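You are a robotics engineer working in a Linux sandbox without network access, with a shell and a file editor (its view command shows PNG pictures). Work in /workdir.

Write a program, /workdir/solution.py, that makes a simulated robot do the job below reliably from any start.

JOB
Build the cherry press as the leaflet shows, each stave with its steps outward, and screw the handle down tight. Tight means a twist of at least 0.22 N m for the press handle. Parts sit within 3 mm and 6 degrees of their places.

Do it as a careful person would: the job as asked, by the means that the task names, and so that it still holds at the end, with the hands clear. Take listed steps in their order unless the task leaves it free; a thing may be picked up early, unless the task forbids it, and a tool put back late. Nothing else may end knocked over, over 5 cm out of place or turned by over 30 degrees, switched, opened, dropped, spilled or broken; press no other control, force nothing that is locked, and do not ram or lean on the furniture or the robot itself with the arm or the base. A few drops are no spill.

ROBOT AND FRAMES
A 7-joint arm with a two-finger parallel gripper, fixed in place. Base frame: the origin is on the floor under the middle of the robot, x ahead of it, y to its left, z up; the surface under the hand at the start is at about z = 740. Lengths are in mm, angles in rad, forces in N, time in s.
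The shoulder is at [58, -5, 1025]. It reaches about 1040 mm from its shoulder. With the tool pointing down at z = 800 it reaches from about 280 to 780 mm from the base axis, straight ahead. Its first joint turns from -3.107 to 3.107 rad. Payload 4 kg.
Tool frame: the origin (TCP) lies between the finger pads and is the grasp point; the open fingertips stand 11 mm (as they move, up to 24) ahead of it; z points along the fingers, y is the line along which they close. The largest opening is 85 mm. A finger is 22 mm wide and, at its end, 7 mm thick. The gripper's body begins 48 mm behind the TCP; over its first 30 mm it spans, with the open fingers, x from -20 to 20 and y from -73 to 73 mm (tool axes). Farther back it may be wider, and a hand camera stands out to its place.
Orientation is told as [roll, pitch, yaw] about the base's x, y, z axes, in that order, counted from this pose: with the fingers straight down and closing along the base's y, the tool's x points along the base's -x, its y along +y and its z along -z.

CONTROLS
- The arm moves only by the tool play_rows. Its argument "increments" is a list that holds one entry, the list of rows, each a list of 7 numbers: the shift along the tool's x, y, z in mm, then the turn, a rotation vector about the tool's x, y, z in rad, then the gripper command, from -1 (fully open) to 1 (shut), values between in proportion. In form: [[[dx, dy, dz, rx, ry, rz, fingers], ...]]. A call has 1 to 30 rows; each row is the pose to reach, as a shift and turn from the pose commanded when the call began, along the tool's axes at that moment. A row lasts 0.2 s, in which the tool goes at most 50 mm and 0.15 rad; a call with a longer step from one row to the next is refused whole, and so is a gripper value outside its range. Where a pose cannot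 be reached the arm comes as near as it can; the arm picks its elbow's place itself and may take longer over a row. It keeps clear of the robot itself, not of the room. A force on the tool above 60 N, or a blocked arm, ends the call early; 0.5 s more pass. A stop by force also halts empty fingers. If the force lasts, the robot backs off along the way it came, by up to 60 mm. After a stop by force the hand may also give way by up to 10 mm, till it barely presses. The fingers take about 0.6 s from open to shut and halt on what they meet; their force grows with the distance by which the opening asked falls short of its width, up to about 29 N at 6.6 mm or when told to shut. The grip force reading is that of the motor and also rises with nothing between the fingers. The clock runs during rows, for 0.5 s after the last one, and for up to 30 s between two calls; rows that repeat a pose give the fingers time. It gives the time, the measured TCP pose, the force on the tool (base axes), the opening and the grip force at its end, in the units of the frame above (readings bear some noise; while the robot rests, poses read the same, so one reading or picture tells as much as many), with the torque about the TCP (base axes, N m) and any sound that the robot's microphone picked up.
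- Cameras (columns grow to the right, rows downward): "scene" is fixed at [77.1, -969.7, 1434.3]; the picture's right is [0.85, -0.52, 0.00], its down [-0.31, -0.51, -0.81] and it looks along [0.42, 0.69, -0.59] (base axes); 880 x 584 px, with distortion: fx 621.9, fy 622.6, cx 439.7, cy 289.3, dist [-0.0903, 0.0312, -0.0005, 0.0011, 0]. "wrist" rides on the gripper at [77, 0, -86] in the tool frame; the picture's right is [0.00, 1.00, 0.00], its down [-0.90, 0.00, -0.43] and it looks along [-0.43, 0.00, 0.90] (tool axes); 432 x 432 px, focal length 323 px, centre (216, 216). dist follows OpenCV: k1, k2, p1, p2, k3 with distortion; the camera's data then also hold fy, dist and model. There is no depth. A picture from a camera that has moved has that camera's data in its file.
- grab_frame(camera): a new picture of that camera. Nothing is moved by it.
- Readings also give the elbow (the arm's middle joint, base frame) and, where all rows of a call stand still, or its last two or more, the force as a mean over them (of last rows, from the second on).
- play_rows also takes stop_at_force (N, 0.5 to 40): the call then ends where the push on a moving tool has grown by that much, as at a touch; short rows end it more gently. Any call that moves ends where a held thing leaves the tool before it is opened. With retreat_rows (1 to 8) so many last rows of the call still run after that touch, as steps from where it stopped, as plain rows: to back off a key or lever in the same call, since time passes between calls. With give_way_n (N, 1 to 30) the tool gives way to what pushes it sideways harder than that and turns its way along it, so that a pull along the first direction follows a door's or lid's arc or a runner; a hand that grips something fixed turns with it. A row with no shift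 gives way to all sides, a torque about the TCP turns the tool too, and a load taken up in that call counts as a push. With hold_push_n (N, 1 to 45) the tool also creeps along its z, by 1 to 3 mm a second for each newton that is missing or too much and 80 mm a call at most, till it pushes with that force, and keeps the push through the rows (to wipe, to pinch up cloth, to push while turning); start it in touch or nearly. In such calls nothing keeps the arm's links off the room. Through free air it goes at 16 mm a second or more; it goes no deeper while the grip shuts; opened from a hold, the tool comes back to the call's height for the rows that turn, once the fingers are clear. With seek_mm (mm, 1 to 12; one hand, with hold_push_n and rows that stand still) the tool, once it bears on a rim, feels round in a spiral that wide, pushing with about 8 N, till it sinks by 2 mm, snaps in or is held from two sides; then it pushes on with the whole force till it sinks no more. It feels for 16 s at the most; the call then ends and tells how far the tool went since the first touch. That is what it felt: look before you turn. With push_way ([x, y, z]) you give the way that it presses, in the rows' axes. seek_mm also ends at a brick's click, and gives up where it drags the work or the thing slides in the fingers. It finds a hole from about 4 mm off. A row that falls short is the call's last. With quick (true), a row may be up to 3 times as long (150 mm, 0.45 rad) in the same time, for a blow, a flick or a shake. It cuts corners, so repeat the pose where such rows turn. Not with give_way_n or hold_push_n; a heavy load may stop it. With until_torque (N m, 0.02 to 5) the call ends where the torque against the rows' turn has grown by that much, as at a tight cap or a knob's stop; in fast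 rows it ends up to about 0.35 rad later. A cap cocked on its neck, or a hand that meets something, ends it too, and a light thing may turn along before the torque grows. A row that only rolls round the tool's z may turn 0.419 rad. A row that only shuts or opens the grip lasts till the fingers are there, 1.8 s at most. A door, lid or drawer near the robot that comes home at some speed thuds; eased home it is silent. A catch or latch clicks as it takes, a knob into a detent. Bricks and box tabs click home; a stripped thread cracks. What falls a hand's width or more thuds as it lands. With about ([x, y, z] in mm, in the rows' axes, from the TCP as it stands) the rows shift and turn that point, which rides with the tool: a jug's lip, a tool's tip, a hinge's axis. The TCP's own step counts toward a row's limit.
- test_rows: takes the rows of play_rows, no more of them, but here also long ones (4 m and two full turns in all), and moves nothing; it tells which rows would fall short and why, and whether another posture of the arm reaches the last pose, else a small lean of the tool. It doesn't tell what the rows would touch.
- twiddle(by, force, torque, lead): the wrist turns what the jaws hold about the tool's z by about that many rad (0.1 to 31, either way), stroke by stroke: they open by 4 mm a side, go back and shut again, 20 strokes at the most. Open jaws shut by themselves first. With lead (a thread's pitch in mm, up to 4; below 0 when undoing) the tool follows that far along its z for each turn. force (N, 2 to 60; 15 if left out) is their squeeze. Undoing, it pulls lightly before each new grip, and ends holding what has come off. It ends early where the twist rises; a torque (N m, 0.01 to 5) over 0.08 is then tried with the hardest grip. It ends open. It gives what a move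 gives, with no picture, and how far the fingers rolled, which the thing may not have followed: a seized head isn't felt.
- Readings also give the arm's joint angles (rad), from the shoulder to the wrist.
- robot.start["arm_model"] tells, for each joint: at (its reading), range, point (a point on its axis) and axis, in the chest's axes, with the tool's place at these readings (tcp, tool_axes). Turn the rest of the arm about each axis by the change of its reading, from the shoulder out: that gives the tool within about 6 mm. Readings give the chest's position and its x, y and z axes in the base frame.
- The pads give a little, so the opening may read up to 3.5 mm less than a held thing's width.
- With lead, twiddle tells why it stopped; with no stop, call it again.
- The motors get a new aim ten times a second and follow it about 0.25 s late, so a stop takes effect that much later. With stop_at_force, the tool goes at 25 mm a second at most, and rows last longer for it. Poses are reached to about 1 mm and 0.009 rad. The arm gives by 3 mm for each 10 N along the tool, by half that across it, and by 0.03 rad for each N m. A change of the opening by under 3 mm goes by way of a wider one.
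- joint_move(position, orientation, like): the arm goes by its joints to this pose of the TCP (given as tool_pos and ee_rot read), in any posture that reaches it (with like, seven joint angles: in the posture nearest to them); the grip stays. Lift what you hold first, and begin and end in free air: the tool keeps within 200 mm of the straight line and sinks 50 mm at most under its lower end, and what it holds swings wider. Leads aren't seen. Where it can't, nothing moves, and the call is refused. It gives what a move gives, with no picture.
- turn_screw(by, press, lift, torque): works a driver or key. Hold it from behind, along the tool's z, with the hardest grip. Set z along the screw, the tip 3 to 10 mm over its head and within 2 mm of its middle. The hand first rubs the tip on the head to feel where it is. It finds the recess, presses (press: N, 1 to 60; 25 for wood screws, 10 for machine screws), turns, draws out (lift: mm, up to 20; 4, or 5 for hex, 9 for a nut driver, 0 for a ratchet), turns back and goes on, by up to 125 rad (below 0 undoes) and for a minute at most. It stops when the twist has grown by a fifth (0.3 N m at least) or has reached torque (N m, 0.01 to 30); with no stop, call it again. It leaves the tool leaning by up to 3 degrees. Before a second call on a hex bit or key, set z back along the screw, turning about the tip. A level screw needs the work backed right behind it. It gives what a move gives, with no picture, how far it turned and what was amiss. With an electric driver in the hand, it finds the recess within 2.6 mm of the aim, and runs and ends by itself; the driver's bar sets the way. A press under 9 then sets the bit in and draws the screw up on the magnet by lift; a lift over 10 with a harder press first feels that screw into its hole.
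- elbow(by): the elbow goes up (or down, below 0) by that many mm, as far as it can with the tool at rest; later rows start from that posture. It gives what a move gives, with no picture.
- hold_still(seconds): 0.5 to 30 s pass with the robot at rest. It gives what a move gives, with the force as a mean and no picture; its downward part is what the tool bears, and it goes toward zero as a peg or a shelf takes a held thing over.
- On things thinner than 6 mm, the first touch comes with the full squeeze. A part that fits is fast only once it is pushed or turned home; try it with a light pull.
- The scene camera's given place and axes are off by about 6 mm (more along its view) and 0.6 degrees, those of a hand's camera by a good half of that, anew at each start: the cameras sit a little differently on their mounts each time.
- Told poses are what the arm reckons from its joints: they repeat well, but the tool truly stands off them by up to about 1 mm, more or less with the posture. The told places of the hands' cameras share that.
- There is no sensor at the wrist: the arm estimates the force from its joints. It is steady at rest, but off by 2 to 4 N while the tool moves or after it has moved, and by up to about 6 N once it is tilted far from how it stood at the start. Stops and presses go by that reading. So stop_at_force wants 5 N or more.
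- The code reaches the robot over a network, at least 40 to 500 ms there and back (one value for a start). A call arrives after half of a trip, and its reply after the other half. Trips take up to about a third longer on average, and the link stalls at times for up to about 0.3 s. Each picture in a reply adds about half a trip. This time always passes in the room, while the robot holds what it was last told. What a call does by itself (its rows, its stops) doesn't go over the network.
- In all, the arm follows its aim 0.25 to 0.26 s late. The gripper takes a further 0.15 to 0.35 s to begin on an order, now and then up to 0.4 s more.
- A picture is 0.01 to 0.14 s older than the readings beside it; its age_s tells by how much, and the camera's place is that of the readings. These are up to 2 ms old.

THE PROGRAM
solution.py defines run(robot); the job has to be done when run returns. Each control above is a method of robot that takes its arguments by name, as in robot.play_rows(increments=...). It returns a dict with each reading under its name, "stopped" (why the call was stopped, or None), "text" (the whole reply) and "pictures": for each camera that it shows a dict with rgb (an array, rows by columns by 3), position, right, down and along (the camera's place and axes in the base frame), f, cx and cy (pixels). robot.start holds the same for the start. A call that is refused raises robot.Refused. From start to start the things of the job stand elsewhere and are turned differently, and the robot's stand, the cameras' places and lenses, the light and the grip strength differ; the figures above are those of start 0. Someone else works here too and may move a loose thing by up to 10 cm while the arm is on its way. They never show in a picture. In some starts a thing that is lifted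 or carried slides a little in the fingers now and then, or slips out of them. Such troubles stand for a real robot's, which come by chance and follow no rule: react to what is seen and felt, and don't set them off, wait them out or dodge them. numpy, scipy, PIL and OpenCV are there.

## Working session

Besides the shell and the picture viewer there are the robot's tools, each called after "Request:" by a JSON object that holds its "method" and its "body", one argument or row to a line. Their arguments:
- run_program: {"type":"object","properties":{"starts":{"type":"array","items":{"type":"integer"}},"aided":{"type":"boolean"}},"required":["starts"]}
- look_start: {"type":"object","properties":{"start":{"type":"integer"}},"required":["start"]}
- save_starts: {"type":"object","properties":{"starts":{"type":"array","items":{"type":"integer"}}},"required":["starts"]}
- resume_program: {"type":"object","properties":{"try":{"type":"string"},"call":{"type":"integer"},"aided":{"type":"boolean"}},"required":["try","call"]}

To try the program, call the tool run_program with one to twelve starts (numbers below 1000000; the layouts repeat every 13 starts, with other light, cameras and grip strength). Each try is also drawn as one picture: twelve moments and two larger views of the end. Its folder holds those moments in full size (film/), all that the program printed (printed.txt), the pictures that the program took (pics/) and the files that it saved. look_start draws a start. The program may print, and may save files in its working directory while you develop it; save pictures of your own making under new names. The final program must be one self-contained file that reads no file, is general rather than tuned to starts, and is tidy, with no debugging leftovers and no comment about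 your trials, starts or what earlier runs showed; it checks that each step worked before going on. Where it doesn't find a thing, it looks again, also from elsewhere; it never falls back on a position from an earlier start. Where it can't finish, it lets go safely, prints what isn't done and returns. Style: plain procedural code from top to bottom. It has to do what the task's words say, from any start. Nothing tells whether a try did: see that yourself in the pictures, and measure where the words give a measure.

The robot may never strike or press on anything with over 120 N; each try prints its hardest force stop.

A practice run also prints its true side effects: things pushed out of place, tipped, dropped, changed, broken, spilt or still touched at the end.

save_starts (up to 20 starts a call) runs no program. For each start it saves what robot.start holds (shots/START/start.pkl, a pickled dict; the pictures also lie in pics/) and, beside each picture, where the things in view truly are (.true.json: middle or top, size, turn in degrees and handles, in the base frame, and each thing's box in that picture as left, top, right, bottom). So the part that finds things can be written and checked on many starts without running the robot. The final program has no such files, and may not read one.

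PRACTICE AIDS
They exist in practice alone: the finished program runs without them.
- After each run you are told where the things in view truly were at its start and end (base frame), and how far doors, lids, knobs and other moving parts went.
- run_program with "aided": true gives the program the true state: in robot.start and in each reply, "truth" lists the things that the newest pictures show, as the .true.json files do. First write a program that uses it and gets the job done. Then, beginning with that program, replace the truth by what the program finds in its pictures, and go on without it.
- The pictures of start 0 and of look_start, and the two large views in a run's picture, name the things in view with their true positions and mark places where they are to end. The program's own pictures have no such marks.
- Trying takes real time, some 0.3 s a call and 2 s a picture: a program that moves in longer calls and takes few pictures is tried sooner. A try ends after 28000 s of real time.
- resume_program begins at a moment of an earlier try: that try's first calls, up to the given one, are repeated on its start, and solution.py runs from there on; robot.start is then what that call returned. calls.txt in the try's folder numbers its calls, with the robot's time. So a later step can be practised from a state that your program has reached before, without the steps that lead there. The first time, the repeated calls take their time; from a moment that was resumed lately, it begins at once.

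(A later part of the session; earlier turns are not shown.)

```bash
cd /workdir && cat src/70_grasps.py src/75_pushes.py
```

```text
# ---------------------------------------------------------------- choosing grasps

LEANS = (-60, -50, -40, -32, -25, -20, -10, 0, 10, 20, 25, 32, 40, 50, 60)
DEAD_END = 14.0  # the cost of a stop from which no way leads on


def grip(name, axes, width, face, spots):
    """A way to hold a part: the pads close along y of these axes on a face (x0, x1, z0, z1), around one of the spots."""
    x, z = np.meshgrid(np.arange(face[0] + 0.5, face[1]), np.arange(face[2] + 0.5, face[3]))
    return dict(name=name, axes=axes, width=width, spots=spots, face=np.c_[x.ravel(), 0 * x.ravel(), z.ravel()],
                full=min(face[1] - face[0], 12) * min(face[3] - face[2], 14), flat=min(x.shape) > 4)


@functools.cache
def grips_of(kind):
    around = [turn(z=angle * DEG) for angle in range(0, 180, 15)]
    if kind == "stave":
        return [grip("width", turn(z=PI / 2), 34, (0, 11.5, 11, 90), [(6, 66), (6, 54), (6, 42), (6, 26), (5, 84)]),
                grip("top", shift(y=5), 10, (-14, 14, 76, 103), [(0, 95), (-3, 95), (3, 95)]),
                grip("middle", shift(y=7), 14, (-14, 14, 31, 76), [(0, 62), (0, 50)])]
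    if kind.endswith("hoop"):
        r = 66.5 if kind == "wide hoop" else 62.5
        return ([grip("lug", turn(z=angle), 6.8, (r, r + 24, 0, 16), [(r + 14, 8), (r + 16.5, 8), (r + 19, 8)])
                 for angle in (0, PI)]
                + [grip("wall", turn(z=angle * DEG) @ shift(y=r - 2), 4.5, (-6, 6, 0, 16), [(0, 8)])
                   for angle in range(0, 360, 30)])
    if kind == "plunger":
        return [grip("stem", axes, 38, (-2, 2, 20, 100), [(0, 86), (0, 60)]) for axes in around]
    if kind == "block":
        return [grip("width", UPRIGHT, 36, (-42, 42, 0, 16), [(0, 8), (-20, 8), (20, 8)]),
                grip("faces", shift(z=8) @ ON_SIDE, 16, (-42, 42, -18, 18), [(0, 0), (-25, 0), (25, 0)])]
    if kind == "collar":
        return ([grip("rim", axes, 34, (-2, 2, 0, 12), [(0, 6)]) for axes in around]
                + [grip("faces", shift(z=6) @ ON_SIDE, 12, (-14, 14, -14, 14), [(0, 0)])])
    bar = [shift(z=24.3) @ turn(x=angle * DEG) for angle in range(0, 180, 15)]
    return ([grip("hub", UPRIGHT, 30, (-2, 2, 0, 32), [(0, 17)])]
            + [grip("askew", turn(z=angle * DEG), 30, (-2, 2, 0, 32), [(0, 17)]) for angle in (-22.5, 22.5)]
            + [grip("bar", axes, 9.6, (-47, 47, -2, 2), [(-31, 0), (31, 0)]) for axes in bar])


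def grasps_of(item):
    """All the ways in which the arm could reach a part's grips over the bare table, with a cost for each."""
    grasps = []
    for way in grips_of(item["kind"]):
        axes = item["pose"] @ way["axes"]
        across, tip, face = axes[:3, 1], fingertip(way["width"]), apply(axes, way["face"])
        if abs(across[2]) > 0.72:
            continue
        down = unit(across * across[2] - [0, 0, 1])
        for side, (rank, (x, z)), lean in itertools.product((1, -1), enumerate(way["spots"]), LEANS):
            T = frame(np.cross(side * across, down), side * across, down, apply(axes, (x, 0, z)))
            T = T @ turn(y=lean * DEG) @ shift(z=8 - tip)
            T = shift(*down * max(0, 2 - hand_height(T, way["width"])) / down[2]) @ T
            q = joints_for(T)
            if q is None:
                continue
            local = apply(inverse(T), face)
            bearing = np.sum((np.abs(local[:, 0]) < 11) & (local[:, 2] < tip) & (local[:, 2] > tip - 37)) / way["full"]
            if bearing > 0.3:
                cost = 3 * max(0, 0.9 - bearing) + 0.25 * rank + strain(q) + (lean / 60) ** 4 + 2 * abs(across[2])
                grasps.append(dict(way=way, tool=T, posture=q, hold=inverse(T) @ item["pose"], cost=cost))
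    return grasps


def way_out(T, opening, cloud, room):
    """A clear direction in which the open hand can leave a pose, and come to it."""
    up, back = np.array([0, 0, 1.0]), -T[:3, 2]
    for way in (unit(up + back), back, up):
        poses = [shift(*way * far) @ T for far in (60, 45, 32, 20, 10)]
        if all(joints_for(P) is not None and hand_gap(P, opening, cloud, 5) >= room for P in poses):
            return way
    return None


def hand_fits(T, width, cloud, own, widest):
    """An opening and a way out that keep the hand clear of everything around a grip, or None."""
    if hand_gap(T, width + 2, own, 5) < -0.7 or arm_gap(joints_for(T), cloud) < 10 or hand_gap(T, width, cloud, 5) < 1.5:
        return None
    for spare, room in ((widest, 3), (min(widest, 13), 2.5), (8, 1.5), (5.5, 0.8)):
        if hand_gap(T, width + spare, cloud, 5) >= room:
            way = way_out(T, width + spare, np.vstack([cloud, own]), min(room, 1.5))
            if way is not None:
                return dict(opening=width + spare, way=way, cost=0 if room > 2 else 3 / room)
    return None


def lift_path(item, T, cloud):
    """Shifts that take a part up from where it lies, first drawing it out from under the pan if need be."""
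    away = np.r_[unit((middle_of(item) - S["pan"]["pose"][:3, 3])[:2]), 0]
    inward = np.r_[unit((S["shoulder"] - T[:3, 3])[:2]), 0]
    up = np.array([0, 0, 1.0])
    paths = [[45 * up], [20 * up, 45 * up + 15 * inward]]
    paths += [[h * up, h * up + far * away, 50 * up + far * away] for far in (25, 50) for h in (21, 5)]
    for path in paths:
        steps = np.vstack([np.linspace(a, b, 5)[1:] for a, b in zip([0 * up] + path, path)])
        if all(joints_for(shift(*d) @ T) is not None and hand_gap(shift(*d) @ T, 30, cloud, 5) > 0
               and gap_to(item["model"], apply(inverse(shift(*d) @ item["pose"]), cloud), 5) > (-2.5 if d[2] < 22 else 0)
               for d in steps):
            return path
    return None


def check_grasp(item, grasp, cloud):
    """Tells whether a grasp can be made among the other things without pinching any of them, and notes how."""
    if "lift" not in grasp:
        T, width = grasp["tool"], grasp["way"]["width"]
        beside = np.abs(apply(inverse(T), cloud)) - (11, width / 2 + 3, fingertip(width))
        spare = length(np.maximum(beside, 0)).min(initial=99)
        entry = spare > 1.5 and hand_fits(T, width, cloud, apply(item["pose"], skin_of(item["kind"])), 20)
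        grasp["lift"] = entry and lift_path(item, T, cloud)
        if entry:
            grasp["entry"] = dict(entry, cost=entry["cost"] + 0.4 * max(0, 9 - spare))
    return bool(grasp["lift"])


def goal(seat, drop, rule, fixture, onward=()):
    """A place for a part, in a fixture's axes: it is let down into it by drop; rule prices the ways of holding it.

    From a place that is only a stop on the way, the part has to go on to one of the onward goals.
    """
    target = dict(seat=seat, pose=fixture["pose"] @ seat if fixture else seat, drop=drop, rule=rule, fixture=fixture)
    return dict(target, onward=onward) if onward else dict(target, later=0)


def onward_cost(kind, target, cloud):
    if "later" not in target:
        plan = plan_move(thing(kind, target["pose"]), target["onward"], cloud)
        target["later"] = plan["cost"] if plan else DEAD_END + tilt_of(target["pose"])
    return target["later"]


def around(cloud, point):
    """The points that the hand or forearm might touch while it works at a place."""
    return cloud[(np.abs(cloud[:, :2] - point[:2]).max(1) < 170 + 2 * (cloud[:, 2] - TABLE))]


def delivery_cost(way, hold, target, start):
    """The cost of bringing a part that is held like this from a posture to a goal, or None where that is out of reach."""
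    lean = np.arccos(min(1, max(-1, -hold[2, :3] @ target["pose"][2, :3])))
    cost = target["rule"](way, hold, lean) if lean < 78 * DEG else None
    if cost is None:
        return None
    T = target["pose"] @ inverse(hold)
    low = joints_for(T)
    high = None if low is None else joints_for(shift(z=target["drop"] + 25) @ T)
    if way["name"] == "hub" and target["fixture"] and high is not None:
        cost += max(0, 1 - low[5])  # the wrist needs room to turn
    return None if high is None else cost + strain(low) + strain(high) + 0.15 * length(low - start)


def check_delivery(kind, way, hold, target, cloud):
    """How the hand gets away again after bringing a part to a goal, or None where it has no room."""
    T = target["pose"] @ inverse(hold)
    if hand_height(T, way["width"]) < -1:
        return None
    if "near" not in target:
        target["near"] = around(cloud, target["pose"][:3, 3])
    if any(hand_gap(shift(z=z) @ T, way["width"], target["near"], 5) < 1.5 for z in np.arange(8, target["drop"] + 25, 12)):
        return None
    leave = hand_fits(T, way["width"], target["near"], apply(target["pose"], skin_of(kind)), 14)
    return leave and dict(leave, cost=leave["cost"] + onward_cost(kind, target, cloud))


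def plan_move(item, goals, cloud, limit=99.0):
    """The cheapest grasp and goal that take a part from where it is to one of the goals in one go."""
    near, pairs, usable = around(cloud, middle_of(item)), [], 0
    for grasp in sorted(grasps_of(item), key=lambda grasp: grasp["cost"]):
        if len(goals) > 30 and (usable > 40 or not check_grasp(item, grasp, near)):
            continue
        usable += 1
        for target in goals:
            cost = delivery_cost(grasp["way"], grasp["hold"], target, grasp["posture"])
            if cost is not None:
                pairs.append((grasp["cost"] + cost, grasp, target))
    best, checks, hope = dict(cost=limit), 0, 0
    for cost, grasp, target in sorted(pairs, key=lambda pair: pair[0]):
        if cost + hope >= best["cost"] or checks > 200:
            break
        if check_grasp(item, grasp, near) and cost + grasp["entry"]["cost"] + target.get("later", 0) < best["cost"]:
            checks += 1
            leave = check_delivery(item["kind"], grasp["way"], grasp["hold"], target, cloud)
            if leave and cost + grasp["entry"]["cost"] + leave["cost"] < best["cost"]:
                best = dict(cost=cost + grasp["entry"]["cost"] + leave["cost"], grasp=grasp, goal=target, goals=goals)
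                hope = min(target["later"], 2.5 + 0.05 * checks)
    return best if "grasp" in best else None


# ---------------------------------------------------------------- where the parts belong

STAVE_FOOT = 51.0  # height of a seated stave's tip over the table
THREAD_START, HANDLE_FOOT = 203.5, 194.0  # heights of the handle's underside before and after screwing
LEAD = 1.5 / (2 * PI)  # of the spindle, mm a radian
TWIST = 0.55  # N m; above the 0.22 asked for by more than the reading's noise


def rule_for_rack(way, hold, lean):
    """Best held with the hand half way over and the tenon in the camera's sight."""
    return (max(0, lean - 45 * DEG) / (22 * DEG)) ** 2 + (1.5 if hold[0, 2] > 0 else 0)


def rule_for_table(way, hold, lean):
    return (lean / (55 * DEG)) ** 4


def rule_for_socket(way, hold, lean):
    """By the top, with the hand leaning aside from the spindle."""
    if way["name"] != "top" or lean > 42 * DEG:
        return None
    return ((lean - 26 * DEG) / (12 * DEG)) ** 2 + (1.5 if hold[0, 2] > 0 else 0)


def rule_for_hoop(way, hold, lean):
    """By a lug, with the camera outside."""
    if way["name"] != "lug" or hold[0, 3] > 0 or lean > 45 * DEG:
        return None
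    return ((lean - 20 * DEG) / (20 * DEG)) ** 2


def rule_for_spindle(way, hold, lean):
    return (lean / (25 * DEG)) ** 2 if lean < 42 * DEG else None


def rule_for_handle(way, hold, lean):
    return 0.0 if way["name"] == "hub" and lean < 5 * DEG else None


def rack_goals(cloud):
    """The rack's free slots."""
    rack, sockets, goals = S["rack"], press_goals("stave"), []
    above = apply(inverse(rack["pose"]), cloud[cloud[:, 2] > TABLE + 20])[:, :2]
    for (x, y), angle in itertools.product(RACK_SLOTS, (0, PI)):
        if not np.any(np.all(np.abs(above - (x, y)) < (22, 15), 1)):
            goals.append(goal(shift(x, y, 7) @ turn(z=angle) @ shift(y=-9), 11, rule_for_rack, rack, sockets))
    return goals


def table_goals(item, cloud, onward):
    """Free places well within reach at which a part can be laid down."""
    kind, grid = item["kind"], grid_over(S["table middle"], S["table half"], 15).reshape(-1, 3)
    room = np.minimum(cKDTree(cloud[:, :2]).query(grid[:, :2])[0], inside_table(grid) - 25) - item["model"]["radius"]
    reach = length(grid[:, :2] - S["shoulder"][:2])
    cost = ((reach - 560) / 130) ** 2 - np.minimum(room, 60) / 40 + length(grid - middle_of(item)) / 350 + 99 * (room < 10)
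    rests = RESTS.get(kind, [UPRIGHT])[:1 if kind != "stave" and tilt_of(item["pose"]) < 1 else None]
    goals = []
    for _ in range(4):
        place = grid[cost.argmin()]
        if cost.min() < 50:
            goals += [goal(laid(kind, rest, place, yaw * DEG), 0, rule_for_table, None, onward)
                      for rest in rests for yaw in range(0, 360, 30)]
        cost[length(grid - place) < 80] = 99
    return goals


def plan_for(item):
    """The next move for a loose part: into the press, else into the rack, else to a better place on the table."""
    cloud, goals = cloud_without(item), press_goals(item["kind"])
    plan = plan_move(item, goals, cloud)
    if plan is None and item["kind"] == "stave":
        goals = rack_goals(cloud)
        plan = plan_move(item, goals, cloud, DEAD_END)
    if plan is None or plan["cost"] > 5.5:
        plan = plan_move(item, table_goals(item, cloud, goals), cloud, plan["cost"] - 2.5 if plan else 99) or plan
    return plan


def press_goals(kind):
    """Where the next part of a kind belongs, by the leaflet."""
    pan, done = S["pan"], [item["seat"] for item in built() if item["kind"] == kind]
    if kind == "stave":
        seats = [turn(z=k * PI / 4) @ shift(0, BASKET, STAVE_FOOT) for k in range(0, 8, 2 if len(done) < 4 else 1)]
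        return [goal(seat, 11, rule_for_socket, pan) for seat in seats
                if all(difference(seat, other)[0] > 15 for other in done)]
    if kind.endswith("hoop"):
        step = 31 if kind == "wide hoop" else 76
        return [goal(shift(z=STAVE_FOOT + step) @ turn(z=angle), 107 - step, rule_for_hoop, pan) for angle in (0, PI)]
    height = {"plunger": 50, "block": 150 + 16 * len(done), "collar": 182, "handle": SPINDLE_TOP}[kind]
    angles = (90 * len(done), 90 * len(done) + 180) if kind == "block" else range(0, 360, 30)
    rule = rule_for_handle if kind == "handle" else rule_for_spindle
    return [goal(shift(z=height) @ turn(z=angle * DEG), SPINDLE_TOP - height, rule, pan) for angle in angles]


# ---------------------------------------------------------------- pushing a part that cannot be gripped

def pushed(item, point, way, far):
    """The poses that a part goes through on the table as a point of it is pushed along, 5 mm apart."""
    poses, middle = [item["pose"]], middle_of(item)
    for k in range(far // 5):
        arm = (point + 5 * k * way - middle) * (1, 1, 0)
        spin = np.cross(arm, 5 * way)[2] / ((0.55 * item["model"]["radius"]) ** 2 + arm @ arm)
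        step = shift(*5 * way) @ about(point + 5 * k * way, turn(z=spin))
        poses.append(step @ poses[-1])
        middle = apply(step, middle)
    return [pose for pose in poses if difference(pose, poses[0])[1] < 62 * DEG]


def push_start(point, way, far, cloud, own):
    """A pose of the shut hand, just behind a point of a part, from which it can push that far, and its cost."""
    outward = heading(point - S["shoulder"])
    for lean, yaw in itertools.product((0, 20, 32, 44, 54), (outward, heading(way), outward + PI / 2, outward - PI / 2)):
        for back in (14, 20, 27, 36):
            T = shift(*point - back * way) @ turn(z=outward) @ turn(y=-lean * DEG) @ turn(z=yaw - outward + PI) @ DOWN
            T = T @ shift(z=-fingertip(0))
            T = shift(z=3.5 - hand_height(T, 0)) @ T
            if hand_gap(T, 0, own, 5) < 2.5:
                continue
            line = [shift(*way * step) @ T for step in np.arange(0, far + 10, 8)]
            if all(joints_for(P) is not None and hand_gap(P, 0, cloud, 5) > 1.5 for P in line):
                entry = way_out(T, 0, np.vstack([cloud, own]), 1.5)
                if entry is not None:
                    return dict(tool=T, entry=entry, cost=(lean / 50) ** 2)
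            break
    return None


def plan_push(item):
    """The push that leaves a part easiest to grip."""
    middle, own = middle_of(item), apply(item["pose"], skin_of(item["kind"]))
    cloud, firm = around(cloud_without(item), middle), around(cloud_without(*loose()), middle)
    options = []
    for angle, share in itertools.product(range(0, 360, 30), (0.12, 0.3, 0.5, 0.7, 0.88)):
        way, aside = turn(z=angle * DEG)[:3, :2].T
        lane = own[np.abs(own @ aside - (own @ aside).min() - share * np.ptp(own @ aside)) < 8]
        point = lane[np.argsort(lane @ way)[:8]].mean(0)
        poses = pushed(item, point, way, 70)
        gaps = np.array([[gap_to(item["model"], apply(inverse(pose), points), 20) for points in (firm, cloud)]
                         for pose in poses])
        jammed = np.logical_or.accumulate(gaps < np.minimum(gaps[0], 0) - 1.5)
        for count in {min(len(poses) - 1, most) for most in (4, 8, 14)}:
            place = apply(poses[count], item["model"]["middle"])
            if not jammed[count, 0] and inside_table(place) > min(45, inside_table(middle)):
                cost = 3 * jammed[count, 1] - gaps[count, 1] / 15 + ((length((place - S["shoulder"])[:2]) - 560) / 130) ** 2
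                options.append((cost, point, way, 5 * count, poses[count]))
    best, checks = dict(cost=99), 0
    for cost, point, way, far, pose in sorted(options, key=lambda option: option[0]):
        start = cost < best["cost"] and checks < 60 and push_start(point, way, far, cloud, own)
        if start:
            checks += 1
            later = thing(item["kind"], pose)
            usable = (grasp for grasp in grasps_of(later) if check_grasp(later, grasp, cloud))
            cost += start["cost"] + DEAD_END / (1 + len(list(itertools.islice(usable, 8)))) - DEAD_END / 9
            if cost < best["cost"]:
                best = dict(start, cost=cost, way=way, far=far, pose=pose)
    return best if "way" in best else None


def nudge(item):
    """Pushes a part along the table with the shut fingers."""
    push = plan_push(item)
    report("push", push and (push["cost"], push["way"], push["far"]))
    if push is None:
        return
    T = push["tool"]
    set_fingers(0)
    if travel(shift(*45 * push["entry"]) @ T):
        if creep([(shift(*8 * push["entry"]) @ T, 5), (T, 3)], 8):
            if creep([(shift(*(push["far"] + 5) * push["way"]) @ T, 5)], 10):
                item["pose"] = push["pose"]
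            glide(shift(*-4 * push["way"]) @ S["aim"], 0.3)
        glide(shift(*45 * unit(push["entry"] + (0, 0, 1))) @ S["aim"], 0.4)
    set_fingers(60)
```

```bash
cd /workdir && cat src/80_skills.py src/90_main.py; cat dev/t2.py dev/mk.py dev/lib.py dev/show.py dev/ed.py
```

```text
# ---------------------------------------------------------------- handling parts

def report(*words):
    pass


def creep(corners, force):
    """Moves slowly through (pose, mm a row) corners, or till the push has grown by that force."""
    poses = [S["aim"]]
    for T, step in corners:
        gap, angle = difference(poses[-1], T)
        poses += between(poses[-1], T, int(max(gap / step, angle / 0.05)) + 1)
    return play(poses[1:], stop_at_force=force)


def refit(item, view, firmness):
    """A copy of a thing, fitted to one more view."""
    others = things_without(item) + ([S["held"]] if S["held"] and S["held"] is not item else [])
    fresh = thing(item["kind"], item["pose"])
    fit([fresh], [view], (7, 4, 2.5, 2), firmness, others)
    return judge(fresh, [view], others)


def squared_up(hold):
    """The nearest hold that has the gripped faces flat on both pads."""
    across = (hold @ S["way"]["axes"])[:3, 1]
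    if S["way"]["flat"]:
        hold = about((0, 0, 15), turn(*np.cross(across * np.sign(across[1]), [0, 1, 0]))) @ hold
    return shift(y=-(hold @ S["way"]["axes"])[1, 3]) @ hold


def still_held():
    if S["held"] and S["opening"] < max(1.5, 0.45 * S["way"]["width"]):
        print(f"The {S['held']['kind']} slipped out of the fingers.")
        S["held"] = None
    return S["held"] is not None


def check_hold():
    """Finds how the held part sits in the fingers. Gives the view, or None if the part is gone."""
    if not still_held():
        return None
    item, view, hold = S["held"], snapshot(), squared_up(S["in hand"])
    tool, slack = view["pose"], 0.004 if S["way"]["flat"] else 0.08
    item["pose"] = tool @ hold
    fresh = refit(item, view, leeway((2, 0.3, 2), (slack, 0.1, slack), tool))
    if fresh["edges"] < GOOD[item["kind"]]:
        guesses = [tool @ shift(x, 0, z) @ about((0, 0, 15), turn(y=angle)) @ hold
                   for x, z in ((0, 0), (0, 6), (6, 0), (-6, 0)) for angle in (0, 0.15, -0.15, 0.35, -0.35)]
        slid = best_fit(item["kind"], guesses, [view], S["things"], leeway((8, 0.3, 8), (slack, 0.3, slack), tool))
        if slid["edges"] > fresh["edges"] + 0.08 and slid["merit"] > fresh["merit"]:
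            report("slid", fresh["edges"], fresh["merit"], slid["merit"])
            fresh = slid
    item.update(fresh)
    S["in hand"] = inverse(tool) @ fresh["pose"]
    report("hold", fresh["edges"], apply(S["in hand"], item["model"]["middle"]) - apply(hold, item["model"]["middle"]), rotation_vector(S["in hand"] @ inverse(hold)) / DEG, S["opening"])
    return view


def pick(item, grasp):
    """Takes up a part, unless it is no longer where it was. Tells whether it is held."""
    T, way, width = grasp["tool"], grasp["entry"]["way"], grasp["way"]["width"]
    aim_fingers(grasp["entry"]["opening"])
    if not travel(shift(*45 * way) @ T):
        return False
    fresh = refit(item, snapshot(), leeway((2, 2, 0.05), (1e-3, 1e-3, 0.03)))
    offset = middle_of(fresh) - middle_of(item)
    report("pregrasp", fresh["edges"], fresh["colour"], offset)
    if fresh["edges"] < 0.42 or length(offset) > 4:
        return False
    T = shift(*offset) @ T
    if creep([(shift(*8 * way) @ T, 5), (T, 3)], 8):
        set_fingers(0)
        if width - 4.5 < S["opening"] < width + 2.5 and S["opening"] > 1.5:
            forget(item)
            S.update({"held": item, "way": grasp["way"], "in hand": inverse(S["tool"]) @ T @ grasp["hold"]})
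            play(paced([T] + [shift(*step) @ T for step in grasp["lift"]], 0.3))
            return check_hold() is not None
        report("bad grip", S["opening"], width)
        set_fingers(max(grasp["entry"]["opening"], S["opening"] + 6))
    glide(shift(*45 * way) @ T, 0.5)
    return False


def plan_delivery(goals):
    """The best of some goals for the part as it is held now, and the hand's way out from there."""
    cloud, here = cloud_without(), posture_now()
    costs = [delivery_cost(S["way"], S["in hand"], target, here) for target in goals]
    options = [(cost + target.get("later", 3), cost, target) for cost, target in zip(costs, goals) if cost is not None]
    best = 99, None, None
    for outlook, cost, target in sorted(options, key=lambda option: option[0]):
        leave = outlook < best[0] and check_delivery(S["held"]["kind"], S["way"], S["in hand"], target, cloud)
        if leave and cost + leave["cost"] < best[0]:
            best = cost + leave["cost"], target, leave
    return best[1:]


def let_go(leave):
    item = S["held"]
    play([S["tool"]])
    item["pose"] = S["tool"] @ S["in hand"]
    set_fingers(leave["opening"])
    S["things"].append(item)
    S["held"] = None
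    glide(shift(*45 * leave["way"]) @ S["aim"], 0.4)


def sight_goal(target, view):
    """A goal's pose as this view shows it."""
    fixture = target["fixture"]
    if fixture is None:
        return target["pose"]
    seen = refit(fixture, view, leeway((2, 2, 1), (0.003, 0.003, 0.02)))
    pose = seen["pose"] @ target["seat"]
    report("fixture", seen["edges"], pose[:3, 3] - target["pose"][:3, 3], rotation_vector(pose @ inverse(target["pose"])) / DEG)
    if seen["edges"] < 0.45:
        return None
    set_pose(fixture, shift(*seen["pose"][:2, 3], TABLE) @ turn(z=heading(seen["pose"][:, 0])))
    return pose


def let_down(pose, drop):
    """Lets the held part down into a pose. Tells whether it is seen to be there."""
    T, item = pose @ inverse(S["in hand"]), S["held"]
    glide(shift(z=drop + 5) @ T, 0.4)
    corners = [(shift(z=drop - 5) @ T, 2.5), (shift(z=4) @ T, 5)] if drop > 15 else []
    creep(corners + [(shift(z=-4) @ T, 2.5)], 9)
    report("down", S["tool"][:3, 3] - T[:3, 3], S["reply"]["force"])
    if check_hold() is None:
        return False
    off = apply(item["pose"], item["model"]["hull"]) - apply(pose, item["model"]["hull"])
    return off[:, 2].max() < 4


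def deliver(goals):
    """Brings the held part to the best of some goals, still holding it. Gives that goal and the way out, or None."""
    for x, y in ((0, 0), (0, 0), (1.5, 0), (-1.5, 0), (0, 1.5), (0, -1.5), (0, 0)):
        target, leave = plan_delivery(goals) if still_held() else (None, None)
        if target is None:
            break
        hold = S["in hand"]
        view = travel(shift(z=target["drop"] + 25) @ target["pose"] @ inverse(hold)) and check_hold()
        pose = sight_goal(target, view) if view else None
        gap, angle = difference(inverse(hold), inverse(S["in hand"]))
        if pose is None or gap > 3 or angle > 3 * DEG:
            continue
        if let_down(shift(x, y) @ pose, target["drop"]):
            return target, leave
        glide(shift(z=max(5, view["pose"][2, 3] - S["tool"][2, 3])) @ S["tool"], 0.3)
    return None, None


def screw_down(handle):
    """Turns the handle, held on the spindle's tip, by half turns till it is tight. Tells whether it is."""
    creep([(shift(z=-4) @ S["aim"], 2)], 8)
    axis, height = S["pan"]["pose"][:3, 3], S["tool"][2, 3]
    lowest_grip, idle, tight = height - (THREAD_START - HANDLE_FOOT), [S["reply"]["moment"][2]], False
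    for _ in range(20):
        angle = np.clip(joints_now()[5] + 2, 1.2, 4.5)
        angles = np.linspace(0, angle, int(angle / (0.13 if height > lowest_grip + 1.6 else 0.07)) + 2)[1:]
        free = play([shift(z=-a * LEAD) @ about(axis, turn(z=-a)) @ S["aim"] for a in angles], until_torque=0.5)
        report("turn", free, S["tool"][:3, 3], S["reply"]["force"], S["reply"]["moment"][2], S["opening"])
        for _ in range(0 if free and S["reply"]["moment"][2] - np.median(idle) < 0.4 else 16):
            tight = S["reply"]["moment"][2] - np.median(idle) > TWIST
            if tight:
                break
            play([about(axis, turn(z=-0.04)) @ S["aim"]] * 2)
            report("twist", S["reply"]["moment"][2], np.median(idle), S["opening"])
        play([S["tool"]])
        set_fingers(52)
        height = max(lowest_grip, height - angle * LEAD)
        T = shift(axis[0], axis[1], height) @ turn(z=heading(-S["tool"][:, 0])) @ DOWN
        glide(shift(z=34) @ T, 0.5)
        if tight:
            break
        idle.append(S["reply"]["moment"][2])
        play([shift(z=34) @ T @ turn(z=-a) for a in np.linspace(0, PI, 10)])
        idle.append(S["reply"]["moment"][2])
        if not creep([(T @ turn(z=-PI), 5)], 10):
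            glide(shift(z=34) @ S["aim"], 0.5)
            break
        set_fingers(0)
    handle["pose"] = shift(axis[0], axis[1], TABLE + HANDLE_FOOT) @ turn(z=heading(S["tool"][:, 0]))
    S["things"].append(handle)
    S["held"] = None
    glide(shift(z=25) @ S["aim"], 0.5)
    return tight


# ---------------------------------------------------------------- the job

STEPS = ["stave"] * 8 + ["wide hoop", "narrow hoop", "plunger", "block", "block", "collar", "handle"]


def checkpoint():
    pass


def choose(kind):
    """The loose part of a kind that is best taken next: one already on its way, else a high one that can be gripped."""
    def rank(item):
        cloud = around(cloud_without(item), middle_of(item))
        free = any(check_grasp(item, grasp, cloud) and grasp["entry"]["cost"] < 2.5 for grasp in grasps_of(item))
        return (30 * item.get("failures", 0) - 100 * item.get("moved", False) - 45 * free - middle_of(item)[2]
                + 200 * max(0, 0.65 - item["edges"]))
    return min(loose(kind), key=rank, default=None)


def set_aside():
    """Lays the held part down on the table."""
    item = S["held"]
    item["pose"] = S["tool"] @ S["in hand"]
    goals = table_goals(item, cloud_without(), ())
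    target, leave = deliver(goals)
    if target is None and S["held"]:
        attitude = frame(*item["pose"][:3, :3].T)
        places = [apply(target["pose"], item["model"]["middle"]) for target in goals[::12]]
        target, leave = deliver([goal(laid(item["kind"], attitude, place, yaw * DEG, lift), 0, rule_for_table, None)
                                 for place in places for yaw in range(0, 360, 45) for lift in (0, 8)])
    if S["held"]:
        if target is None:
            creep([(shift(z=TABLE - S["tool"][2, 3]) @ S["aim"], 5)], 8)
        let_go(leave or dict(opening=S["opening"] + 12, way=np.array([0, 0, 1.0])))


def find_dropped(item):
    """Looks for a part that has left the hand, first on the table under it."""
    place = apply(S["tool"] @ S["in hand"], item["model"]["middle"])
    item.update(pose=laid(item["kind"], RESTS.get(item["kind"], [UPRIGHT])[0], place, 0), edges=0.65, moved=True)
    S["things"].append(item)
    set_fingers(60)


def advance(item):
    """Makes one move with a loose part. Tells whether that put it into the press."""
    plan = plan_for(item)
    report("plan", item, plan and ((plan["goal"]["fixture"] or {}).get("kind"), plan["grasp"]["way"]["name"], plan["cost"]))
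    item["failures"] = item.get("failures", 0) + 1
    if plan is None:
        nudge(item)
        return False
    target, leave = deliver(plan["goals"]) if pick(item, plan["grasp"]) else (None, None)
    if target is None:
        if S["held"]:
            set_aside()
        if all(item is not other for other in S["things"]):
            find_dropped(item)
        return False
    if item["kind"] == "handle" and target["fixture"]:
        checkpoint()
        S["tight"] = screw_down(item)
        item["seat"] = inverse(S["pan"]["pose"]) @ item["pose"]
        return True
    let_go(leave)
    item.update(moved=True, sure=target["fixture"] is S["rack"])
    if target["fixture"]:
        item["pose"] = target["fixture"]["pose"] @ target["seat"]
    if target["fixture"] is S["pan"]:
        fresh = refit(item, snapshot(), FREE)
        report("left", fresh, middle_of(fresh) - middle_of(item), rotation_vector(inverse(item["pose"]) @ fresh["pose"]) / DEG)
        item["seat"] = target["seat"]
    return "seat" in item


def build_in(kind):
    """Gets one part of a kind into the press. Tells whether that worked."""
    surveys = [0.17, 0.08, 0.25]
    for _ in range(14):
        checkpoint()
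        item = choose(kind)
        if item is None or item.get("failures", 0) > 6:
            if not surveys:
                break
            take_stock(surveys.pop(0))
        elif (item.pop("sure", False) or inspect(item)) and advance(item):
            return True
    return False


def run(robot):
    begin(robot)
    take_stock()
    for kind in STEPS:
        build_in(kind)
def dev_main(robot):
    if not RESUME:
        begin(robot); take_stock()
        report('stock',len(S['things']),min(t['edges'] for t in S['things']))
    for kind in STEPS[len(built()):]:
        if not build_in(kind): print('failed',kind);return
    checkpoint()
#!/usr/bin/env python3
# usage: mk.py TAIL [state.pkl]  -> solution.py with dev harness
import sys,glob,base64,zlib,re,ast
s=''.join(open(f).read() for f in sorted(glob.glob('/workdir/src/*.py')))+open('/workdir/dev/harness.py').read()+open(sys.argv[1]).read()
if len(sys.argv)>2:
    s+='\nRESUME=(%d,%r)\n'%(int(re.findall(r'state_(\d+)',sys.argv[2])[0]),base64.b64encode(zlib.compress(open(sys.argv[2],'rb').read())).decode())
else: s+='\nRESUME=None\n'
ast.parse(s);open('/workdir/solution.py','w').write(s)
import glob,time,json,os,sys
exec(open('/workdir/dev/util.py').read())
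for _f in sorted(glob.glob('/workdir/src/*.py')): exec(compile(open(_f).read(),_f,'exec'))
S['mount']=TOLD_MOUNT.copy()
exec(open('/workdir/dev/draw.py').read())
S['scene mount']=np.eye(4)
def load_run(d):
    global VIEWS
    VIEWS={v['n']:v for v in pickle.load(open(d+'/views.pkl','rb'))}
def load_state(p):
    S.clear();S.update(pickle.load(open(p,'rb')))
    for it in S['things']+([S['held']] if S['held'] else []): it['model']=model_of(it['kind'])
def get_view(n):
    r=VIEWS[n];p=dict(r['meta'],rgb=cv2.imdecode(np.frombuffer(r['png'],np.uint8),1))
    if r['gain'] is not None: S['hand gain']=r['gain']
    S['mount']=r['mount']
    v=make_view(p,r['opening'] if r['cam']=='wrist' else None)
    v['things']=[dict(t,model=model_of(t['kind'])) for t in r['things']];v['truth']=r['truth']
    v['held']=r['held'] and dict(r['held'],model=model_of(r['held']['kind']),pose=v['pose']@r['hold'])
    return v
# show.py RUN n n n ... [-raw] [-s scale]
exec(open('/workdir/dev/lib.py').read())
a=sys.argv[1:];d=glob.glob('runs/'+a[0])[0];raw='-raw' in a;sc=float(a[a.index('-s')+1]) if '-s' in a else 1
ns=[int(x) for x in a[1:a.index('-s') if '-s' in a else None] if x.isdigit()]
load_run(d);load_state(sorted(glob.glob(d+'/state_*'))[-1])
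ims=[];ns=[min(VIEWS,key=lambda k:abs(k-n)) for n in ns]
for n in ns:
    v=get_view(n); its=v['things']+([v['held']] if v['held'] else [])
    ims.append(draw(v,[] if raw else its,crop=False,sc=sc))
mont(ims,min(len(ims),3 if len(ims) in(5,6,9) else 4),'v/a.png',labels=ns)
import glob
def sub(a,b):
    hits=[f for f in glob.glob('/workdir/src/*.py') if a in open(f).read()]
    assert len(hits)==1 and open(hits[0]).read().count(a)==1,(a,hits)
    s=open(hits[0]).read();open(hits[0],'w').write(s.replace(a,b))
def put(code):
    """replace top-level functions by name; unknown ones go in after the one before"""
    import re,ast
    prev=None
    lines=code.split('\n')
    for node in ast.parse(code).body:
        text='\n'.join(lines[min([node.lineno]+[d.lineno for d in node.decorator_list])-1:node.end_lineno])
        hit=locate(node.name)
        if hit: f,a,b,L=hit;L[a:b]=[text]
        else: f,a,b,L=locate(prev);L[b:b]=['','',text]
        open(f,'w').write('\n'.join(L));prev=node.name
def locate(name):
    import ast
    for f in glob.glob('/workdir/src/*.py'):
        s=open(f).read()
        for n in ast.parse(s).body:
            if isinstance(n,ast.FunctionDef) and n.name==name: return f,min([n.lineno]+[d.lineno for d in n.decorator_list])-1,n.end_lineno,s.split('\n')
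def drop(name):
    f,a,b,L=locate(name);L[a:b+2]=[];open(f,'w').write('\n'.join(L))
```

```bash
cd /workdir && cat src/60_finding.py dev/harness.py dev/sum.py
```

```text
# ---------------------------------------------------------------- finding things

# For each kind: its colour, and the ways it can rest on the table, the usual one first.
UPRIGHT, OVER, ON_SIDE = np.eye(4), turn(x=PI), turn(x=PI / 2)
STEPS_UP = frame((0, 1, 0), (0, 0, 1), (1, 0, 0))
COLOUR = {"pan": "red", "rack": "pale", "plunger": "oak", "wide hoop": "black", "narrow hoop": "rim",
          "handle": "red", "block": "walnut", "stave": "oak", "collar": "brass"}
RESTS = {"stave": [STEPS_UP, turn(y=0.09) @ OVER @ STEPS_UP, ON_SIDE @ STEPS_UP, inverse(ON_SIDE) @ STEPS_UP],
         "plunger": [UPRIGHT, turn(y=PI / 2 + 0.31), OVER], "handle": [UPRIGHT, ON_SIDE, OVER],
         "block": [UPRIGHT, ON_SIDE, turn(y=PI / 2)], "collar": [UPRIGHT, ON_SIDE]}
GOOD = dict.fromkeys(COLOUR, 0.74) | {"narrow hoop": 0.62, "wide hoop": 0.68}  # share of edges in a sure fit
KIT = ["plunger", "wide hoop", "narrow hoop", "handle"] + ["block"] * 2 + ["stave"] * 8 + ["collar"]


def ramp(value, low, high):
    return np.clip((value - low) / (high - low), 0, 1)


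def colour_map(view, name):
    """1 where a picture shows this colour, 0 elsewhere."""
    if "maps" not in view:
        r, g, b = np.moveaxis(cv2.GaussianBlur(view["rgb"], (0, 0), 0.8) + 3, -1, 0)
        warm, yellow, light = r / g, g / b, view["tones"][..., 0]
        around = cv2.medianBlur(np.clip(light, 0, 255).astype(np.uint8), 15) + 8.0
        green = ramp(warm, 0.97, 0.93) * ramp(yellow, 1.06, 1.12) * ramp(yellow, 1.6, 1.5) * ramp(g, 235, 220)
        maps = dict(green=green, red=ramp(warm, 1.4, 1.7) * ramp(yellow, 1.5, 1.3) * ramp(r - g, 30, 45),
                    oak=ramp(warm, 1.12, 1.22) * ramp(warm, 2.0, 1.8) * ramp(yellow, 1.2, 1.35),
                    walnut=ramp(warm, 1.06, 1.14) * ramp(r - g, 55, 42) * ramp(yellow, 1.5, 1.35) * ramp(g, 130, 110),
                    pale=ramp(warm, 0.94, 0.98) * ramp(warm, 1.2, 1.13) * ramp(yellow, 1.25, 1.17) * ramp(g, 90, 120),
                    black=ramp(light / around, 0.85, 0.7) * ramp(warm, 1.2, 1.1),
                    brass=(1 - green) * ramp(warm, 1.42, 1.3) * np.maximum(ramp(yellow, 1.35, 1.6), ramp(g, 185, 205)),
                    rim=ramp(np.abs(light + 8 - around) / around, 0.03, 0.12) * ramp(warm, 1.2, 1.1))
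        view["maps"] = {key: (value * 255).astype(np.uint8) for key, value in maps.items()}
    return view["maps"][name].astype(np.float32) / 255


@functools.cache
def patches_of(kind):
    """Convex sets of points that together cover a part."""
    model = model_of(kind)
    if not kind.endswith("hoop"):
        return model["corners"]
    ring = np.vstack(SHAPES[kind]()[0][1])
    return model["corners"][1:] + [ring[np.abs(wrap(heading(ring.T) - k * PI / 16)) < 0.1] for k in range(32)]


def cover(view, items, grow=0):
    """The pixels of a view that these things take up."""
    mask = np.zeros(view["rgb"].shape[:2], np.uint8)
    for item in items:
        for patch in item["model"]["corners"] if item["kind"] == "hand" else patches_of(item["kind"]):
            pixels, seen = project(view, apply(item["pose"], patch))
            if seen.any() or item["kind"] in ("hand", "rack"):
                corners = cv2.convexHull((np.clip(pixels, -4000, 4000) * 8).astype(np.int32))
                cv2.fillConvexPoly(mask, corners, 1, shift=3)
    return cv2.dilate(mask, np.ones((2 * grow + 1,) * 2, np.uint8)) > 0


def grid_over(centre, half, step, height=0.0):
    """A square of points over the table; its rows run along x."""
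    ticks = np.arange(-round(half / step), round(half / step) + 1) * step
    return np.stack(np.broadcast_arrays(ticks + centre[0], ticks[:, None] + centre[1], TABLE + height), -1)


def laid(kind, rest, place, yaw, lift=0.0):
    """The pose of a part that rests on the table in some way, with its middle over a place."""
    model = model_of(kind)
    T = shift(place[0], place[1], TABLE) @ turn(z=yaw) @ rest @ shift(*-model["middle"])
    return shift(z=lift - lowest(model, T)) @ T


@functools.cache
def stencil(kind, rest, yaw):
    """A part's section at a telling height, plus inside and minus just outside, and that height."""
    model = model_of(kind)
    T = laid(kind, RESTS.get(kind, [UPRIGHT])[rest], (0, 0), yaw)
    height = {("pan", 0): 60, ("rack", 0): 17, ("plunger", 0): 14, ("handle", 0): 24, ("handle", 2): 8,
              ("plunger", 2): 95, ("plunger", 1): 28}.get((kind, rest), apply(T, model["middle"])[2] - TABLE)
    grid = grid_over((0, 0), length(apply(T, model["hull"])[:, :2]).max() + 8, 2, 5 if kind == "stave" else height)
    depth = distance_to(model, apply(inverse(T), grid.reshape(-1, 3))).reshape(grid.shape[:2])
    inside = ndimage.binary_fill_holes(ndimage.binary_closing(depth < 1, iterations=6)) if kind == "pan" else depth < 1
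    outside = ndimage.binary_dilation(inside, iterations=4) & ~ndimage.binary_dilation(inside)
    return (inside / inside.sum() - (0.5 if kind == "stave" else 0.9) * outside / outside.sum()).astype(np.float32), height


def likely_places(kind, rest, views, centre, half, known, count):
    """The places and turns at which a part's colour best fits its outline, leaving out the known things."""
    shape, height = stencil(kind, rest, 0.0)
    grid = grid_over(centre, half + len(shape), 2, height)
    total, looks = np.zeros((2, *grid.shape[:2]), np.float32)
    for view in views:
        camera = inverse(camera_of(view))
        lens = np.array([[view["focal"][0], 0, view["centre"][0]], [0, view["focal"][1], view["centre"][1]], [0, 0, 1]])
        warp = lens @ np.c_[2 * camera[:3, :2], apply(camera, grid[0, 0])]
        weight = np.where(cover(view, known, 2), 0.1, 1).astype(np.float32) * ~cover(view, fingers_in(view), 6)
        shown = np.dstack([colour_map(view, COLOUR[kind]) * np.where(weight == 1, 1, 0.3 * weight), weight])
        shown = cv2.warpPerspective(shown, warp, grid.shape[:2], flags=cv2.INTER_LINEAR | cv2.WARP_INVERSE_MAP)
        shown *= (grid @ camera[2, :3] + camera[2, 3] > 0)[..., None]
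        total, looks = total + shown[..., 0], looks + shown[..., 1]
    share = total / (looks + 0.05)
    allowed = (inside_table(grid) > -5) & (np.abs(grid[..., :2] - centre[:2]).max(-1) <= half)
    allowed &= length(grid[..., :2] - S["shoulder"][:2]) < 985
    span = 360 if kind == "pan" or (kind, rest) in (("plunger", 1), ("handle", 1)) else 180
    yaws = [0.0] if kind in ("plunger", "collar") and rest != 1 else np.arange(0, span, 7.5) * DEG
    scores = np.array([cv2.filter2D(share, -1, stencil(kind, rest, yaw)[0]) * allowed for yaw in yaws])
    best, turns, places = scores.max(0), scores.argmax(0), []
    while len(places) < count and best.max() > max(0.2, 0.6 * scores.max()):
        cell = np.unravel_index(best.argmax(), best.shape)
        places.append((grid[cell], yaws[turns[cell]]))
        best[length(grid - grid[cell]) < 30] = 0
    return places


def views_of(point, views, count):
    """The views that show a point best."""
    def worth(view):
        pixel, seen = project(view, point)
        hidden = not seen or cover(view, fingers_in(view), 15)[int(pixel[1]), int(pixel[0])]
        return length(camera_of(view)[:3, 3] - point) + 4 * max(0, np.abs(pixel - 216).max() - 160) + 1000 * hidden
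    return [view for view in sorted(views, key=worth)[:count] if project(view, point)[1]]


def judge(item, views, others):
    """Notes how well a thing's pose explains the views: a merit for comparing poses, and shares from 0 to 1."""
    seen, due = support(item, views, others)
    good = bad = area = 0.0
    near = [other for other in others if other is not item and length(middle_of(other) - middle_of(item)) < 250]
    for view in views:
        mask = cover(view, [item]) & ~cover(view, near + fingers_in(view))
        good += colour_map(view, COLOUR[item["kind"]])[mask].sum()
        bad += 0 if item["kind"] in SHINY else colour_map(view, "green")[mask].sum()
        area += mask.sum()
    item.update(merit=1.6 * seen - 0.6 * due + (good - 2 * bad) / 60, edges=seen / (due + 5), colour=good / (area + 50))
    return item


def stave_guesses(place, yaw):
    """Flat or on edge, either way round, level or propped up at one end."""
    slopes = [(0, 0), (0, 16), (0.24, 0), (-0.24, 0)]
    return [laid("stave", turn(y=pitch) @ rest, place, yaw + flip, lift)
            for k, rest in enumerate(RESTS["stave"]) for pitch, lift in slopes[:4 if k < 2 else 1] for flip in (0, PI)]


def best_fit(kind, guesses, views, others, firmness):
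    """Fits a part from several first guesses and gives the best outcome."""
    near = [other for other in others if length(middle_of(other)[:2] - guesses[0][:2, 3]) < other["model"]["radius"] + 150]
    items = [thing(kind, T) for T in guesses]
    coarse = max(5.0, 2400 / length(camera_of(views[0])[:3, 3] - middle_of(items[0])))
    for spans, keep in (((coarse, 0.6 * coarse), 5), ((4, 2.5), 1)):
        for item in items:
            fit([item], views, spans, firmness, near)
        items = sorted((judge(item, views, near) for item in items), key=lambda item: -item["merit"])[:keep]
    if kind == "stave":
        for axis in np.eye(3):
            items.append(thing(kind, items[0]["pose"] @ about((0, 7, 53.5), turn(*axis * PI))))
            fit(items[-1:], views, (0.8 * coarse, 4, 2.5), firmness, near)
            judge(items[-1], views, near)
    return max(items, key=lambda item: item["merit"])


def bed_down(item, views, others):
    """Gives a freely fitted part its exact resting pose where it is close to one."""
    kind, T = item["kind"], item["pose"]
    for rest in RESTS.get(kind, [UPRIGHT]):
        spin = T @ inverse(rest)
        if tilt_of(spin) < 6 * DEG:
            flat = thing(kind, laid(kind, rest, middle_of(item), heading(spin[:, 0])))
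            if abs(middle_of(flat)[2] - middle_of(item)[2]) < 3:
                fit([flat], views, (3, 2), FLAT, others)
                if judge(flat, views, others)["edges"] > item["edges"] - 0.03:
                    item.update(flat)
    return item


def find(kind, views, centre, half, known):
    """Looks for one more part of a kind within a square on the table."""
    found = []
    for k, rest in enumerate(RESTS.get(kind, [UPRIGHT])):
        if kind == "stave" and k % 2:
            continue
        for place, yaw in likely_places(kind, k, views, centre, half, known, 3):
            best = views_of(place, views, 3)
            if len(best) < 2:
                continue
            if kind == "stave":
                item = best_fit(kind, stave_guesses(place, yaw), best, known, FREE)
            else:
                flips = [np.eye(4), OVER] if kind == "handle" else [np.eye(4)]
                item = best_fit(kind, [laid(kind, flip @ rest, place, yaw) for flip in flips], best, known, FLAT)
                if item["edges"] < GOOD[kind] and kind not in ("pan", "rack"):
                    propped = [laid(kind, rest, place, yaw, lift) for lift in (0, 9, 18)]
                    item = max(item, best_fit(kind, propped, best, known, FREE), key=lambda each: each["merit"])
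            if item["edges"] > (0.2 if kind == "pan" else 0.42) and item["colour"] > 0.3:
                found.append(bed_down(item, best, known))
                if item["edges"] > GOOD[kind]:
                    return item
    return max(found, key=lambda item: item["edges"], default=None)


def table_points(views):
    """Points where the views show the table top."""
    grid = grid_over((0, 0), 1500, 10)
    for view in views:
        if "votes" not in view:
            pixels, seen = project(view, grid)
            votes = np.where((colour_map(view, "green") > 0.9) & (view["rgb"][..., 1] > 70), 3, -2)
            view["votes"] = seen * sample((votes * ~cover(view, fingers_in(view), 6)).astype(np.float32), pixels)
    green = ndimage.binary_opening(sum(view["votes"] for view in views) > 0, iterations=2)
    labels, count = ndimage.label(ndimage.binary_dilation(green, iterations=6))
    return grid[green & (labels == 1 + np.argmax(ndimage.sum(green, labels, np.arange(1, count + 2))))][:, :2]


def map_table(views):
    corners = cv2.boxPoints(cv2.minAreaRect(table_points(views).astype(np.float32))).astype(float)
    S["outline"], S["table middle"] = ConvexHull(corners).equations, corners.mean(0)
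    S["table half"] = np.abs(corners - corners.mean(0)).max()


def map_clutter(views):
    """Points on the tall things that are not part of the kit, and on fences behind and beside the table."""
    grid = grid_over(S["table middle"], S["table half"] + 260, 10, 4)
    free, strange = np.zeros((2, *grid.shape[:2]), bool)
    greens = [cv2.erode(colour_map(view, "green"), np.ones((3, 3))) for view in views]
    for view, green in zip(views, greens):
        pixels, seen = project(view, grid)
        free |= seen & (sample(green, pixels) > 0.9)
        strange |= seen & (sample(cover(view, S["things"] + fingers_in(view), 4).astype(np.float32), pixels) == 0)
    kit = np.vstack([apply(item["pose"], skin_of(item["kind"]))[::5, :2] for item in S["things"]])
    strange &= cKDTree(kit).query(grid[..., :2], distance_upper_bound=15)[0] > 14
    labels = ndimage.label(ndimage.binary_opening(strange & ~free & (inside_table(grid) > 25), np.ones((4, 4))))[0]
    columns = grid[labels > 0][:, None] + np.arange(0, 300, 10)[:, None] * [0, 0, 1]
    solid = np.ones(columns.shape[:2], bool)
    for view, green in zip(views, greens if len(columns) else []):
        pixels, seen = project(view, columns)
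        solid &= ~(seen & (sample(green, pixels) > 0.9))
    block = np.zeros((*labels.shape, solid.shape[1]), bool)
    block[labels > 0] = np.logical_and.accumulate(solid, 1)
    block &= np.isin(labels, labels[block[..., 7]])[..., None]
    row, column, level = np.nonzero(block & ~ndimage.binary_erosion(block, border_value=1))
    beyond = grid[::2, ::2, :2] @ S["outline"][:, :2].T + S["outline"][:, 2]
    front = S["outline"][:, 2].argmax()
    margin = np.where(S["outline"][:, :2] @ S["outline"][front, :2] < -0.5, 0, 220)
    beyond = np.delete(beyond - margin, front, -1).max(-1) + 999 * (beyond[..., front] > 0)
    fence = grid[::2, ::2][np.abs(beyond - 10) < 10][:, None] + np.arange(0, 500, 25)[:, None] * [0, 0, 1]
    points = np.vstack([grid[row, column] + 10 * level[:, None] * [0, 0, 1], fence.reshape(-1, 3)])
    S["clutter"] = points[length(points - S["shoulder"]) < 1150]


def survey_pose(bearing, far):
    radius, lean = (690, 0.68) if far else (400, 0.42)
    return shift(*S["shoulder"][:2]) @ turn(z=bearing) @ shift(radius, 0, 1075) @ turn(y=PI - lean) @ turn(z=PI)


def survey(offset=0.0):
    """A picture of the scene camera, then pictures from high over all of the table that the arm can reach."""
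    views, visited = [scene_view()], set()
    while True:
        ground = table_points(views) - S["shoulder"][:2]
        wanted = []
        for step, far in itertools.product(range(-7, 8), (False, True)):
            spot = (830 if far else 470) * turn(z=step * 0.34 + offset)[:2, 0]
            if (step, far) not in visited and (step == 0 or np.sum(length(ground - spot) < 130) > 40):
                wanted.append((step, far))
        if not wanted:
            return views
        step, far = min(wanted, key=lambda stop: (stop[0], stop[1] == stop[0] % 2))
        visited.add((step, far))
        if travel(survey_pose(step * 0.34 + offset, far)):
            views.append(snapshot())


# ======== dev harness
import pickle, time, base64, zlib, traceback
np.set_printoptions(precision=1, suppress=True, linewidth=170)
NAMES={'cherry press pan':'pan','oak stave':'stave','wide hoop':'wide hoop','narrow hoop':'narrow hoop','pressing plunger':'plunger','spacer block':'block','thrust collar':'collar','press handle':'handle'}
D = dict(n=0, truth=[], views=[], log=[], t0=time.time(), calls=[])
def _strip(o):
    return {k: v for k, v in o.items() if k != 'model'}
def _state():
    memo = {}
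    def c(o):
        if isinstance(o, dict):
            if id(o) not in memo:
                memo[id(o)] = {}
                memo[id(o)].update({k: c(v) for k, v in o.items() if k not in ('model', 'robot')})
            return memo[id(o)]
        if isinstance(o, list): return [c(v) for v in o]
        return o
    return c(S)
def _restore(st):
    S.clear(); S.update(st)
    for it in S['things'] + ([S['held']] if S['held'] else []): it['model'] = model_of(it['kind'])
class Spy:
    def __init__(s, r): s.r = r; s.start = r.start; s.Refused = r.Refused
    def __getattr__(s, name):
        f = getattr(s.r, name)
        def g(**kw):
            out = f(**kw); D['n'] += 1
            if out.get('truth'): D['truth'] = out['truth']['things'] if isinstance(out['truth'], dict) else out['truth']
            D['calls'].append((D['n'], name, {k: v for k, v in kw.items()}, {k: v for k, v in out.items() if k != 'pictures'}))
            if name == 'grab_frame':
                p = out['pictures'][kw['camera']]
                D['views'].append(dict(n=D['n'], cam=kw['camera'], meta={k: v for k, v in p.items() if k != 'rgb'}, opening=S.get('opening'),
                    things=[_strip(t) for t in S.get('things', [])], held=S.get('held') and _strip(S['held']), hold=S.get('in hand'), mount=S.get('mount'), gain=S.get('hand gain'), truth=D['truth'], png=cv2.imencode('.png', p['rgb'])[1].tobytes()))
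            elif out.get('stopped') or 'sound' in out.get('text', ''):
                report('  !', name, out.get('stopped'), out.get('sound') or out.get('sounds') or '')
            return out
        return g
def _vs(it):
    s = '%s e%.2f at%s' % (it['kind'], it.get('edges', 0), middle_of(it).round())
    c = [t for t in D['truth'] if NAMES.get(t['name']) == it['kind']]
    if c:
        t = min(c, key=lambda t: length(t['centre'] - middle_of(it))); s += ' d%s tilt %.0f/%d' % (middle_of(it) - t['centre'], tilt_of(it['pose']) / DEG, t['tilt'])
    return s
def _fmt(w):
    if isinstance(w, dict) and 'kind' in w: return _vs(w)
    if isinstance(w, (float, np.floating)): return '%.3g' % w
    if isinstance(w, tuple): return '(' + ' '.join(map(_fmt, w)) + ')'
    return str(w)
def report(*words):
    with open('log.txt', 'a') as f: f.write('%d %s\n' % (D['n'], ' '.join(map(_fmt, words))))
def checkpoint():
    pickle.dump(_state(), open('state_%04d.pkl' % D['n'], 'wb')); report('== checkpoint', 'clock', S['reply']['clock'], 'real %.0f cpu %.0f' % (time.time() - D['t0'], time.process_time()))
_run = run
def run(robot):
    spy = Spy(robot)
    try:
        if RESUME:
            _restore(pickle.loads(zlib.decompress(base64.b64decode(RESUME[1])))); D['n'] = RESUME[0]; S['robot'] = spy
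            note(spy.hold_still(seconds=0.5))
        dev_main(spy)
    except Exception:
        print(traceback.format_exc()[-1500:]); report(traceback.format_exc())
    finally:
        checkpoint()
        pickle.dump(D['views'], open('views.pkl', 'wb')); pickle.dump(D['calls'], open('calls.pkl', 'wb'))
        print('calls', D['n'], 'real %.0f cpu %.0f' % (time.time() - D['t0'], time.process_time()))
# one-line-per-event digest of run logs
import sys,glob,re
for d in [x for a in sys.argv[1:] for x in sorted(glob.glob('/workdir/runs/'+a),key=lambda p:int(p.split('start')[1]))]:
    L=open(d+'/log.txt').read().split('\n');out=[]
    for l in L:
        w=l.split()
        if len(w)<2: continue
        if w[1]=='plan':
            m=re.search(r'\((\w+) (\w+) ([\d.e-]+)\)$',l);out.append(w[0]+':'+w[2][:2]+('>'+{'None':'T','rack':'R','pan':'P'}[m[1]] if m else '>none'))
        elif w[1]=='left': out[-1]+='+'
        elif w[1] in('push','slid','bad','stock','lost','redo'): out.append('['+' '.join(w[1:3])+']')
        elif w[1]=='down':
            z=float(re.search(r'\[(.*?)\]',l)[1].split()[2])
            if z>2: out.append('[hi%.0f]'%z)
    print(d.split('/')[-1],'L%d'%(int(d.split('start')[1])%13),' '.join(out))
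```

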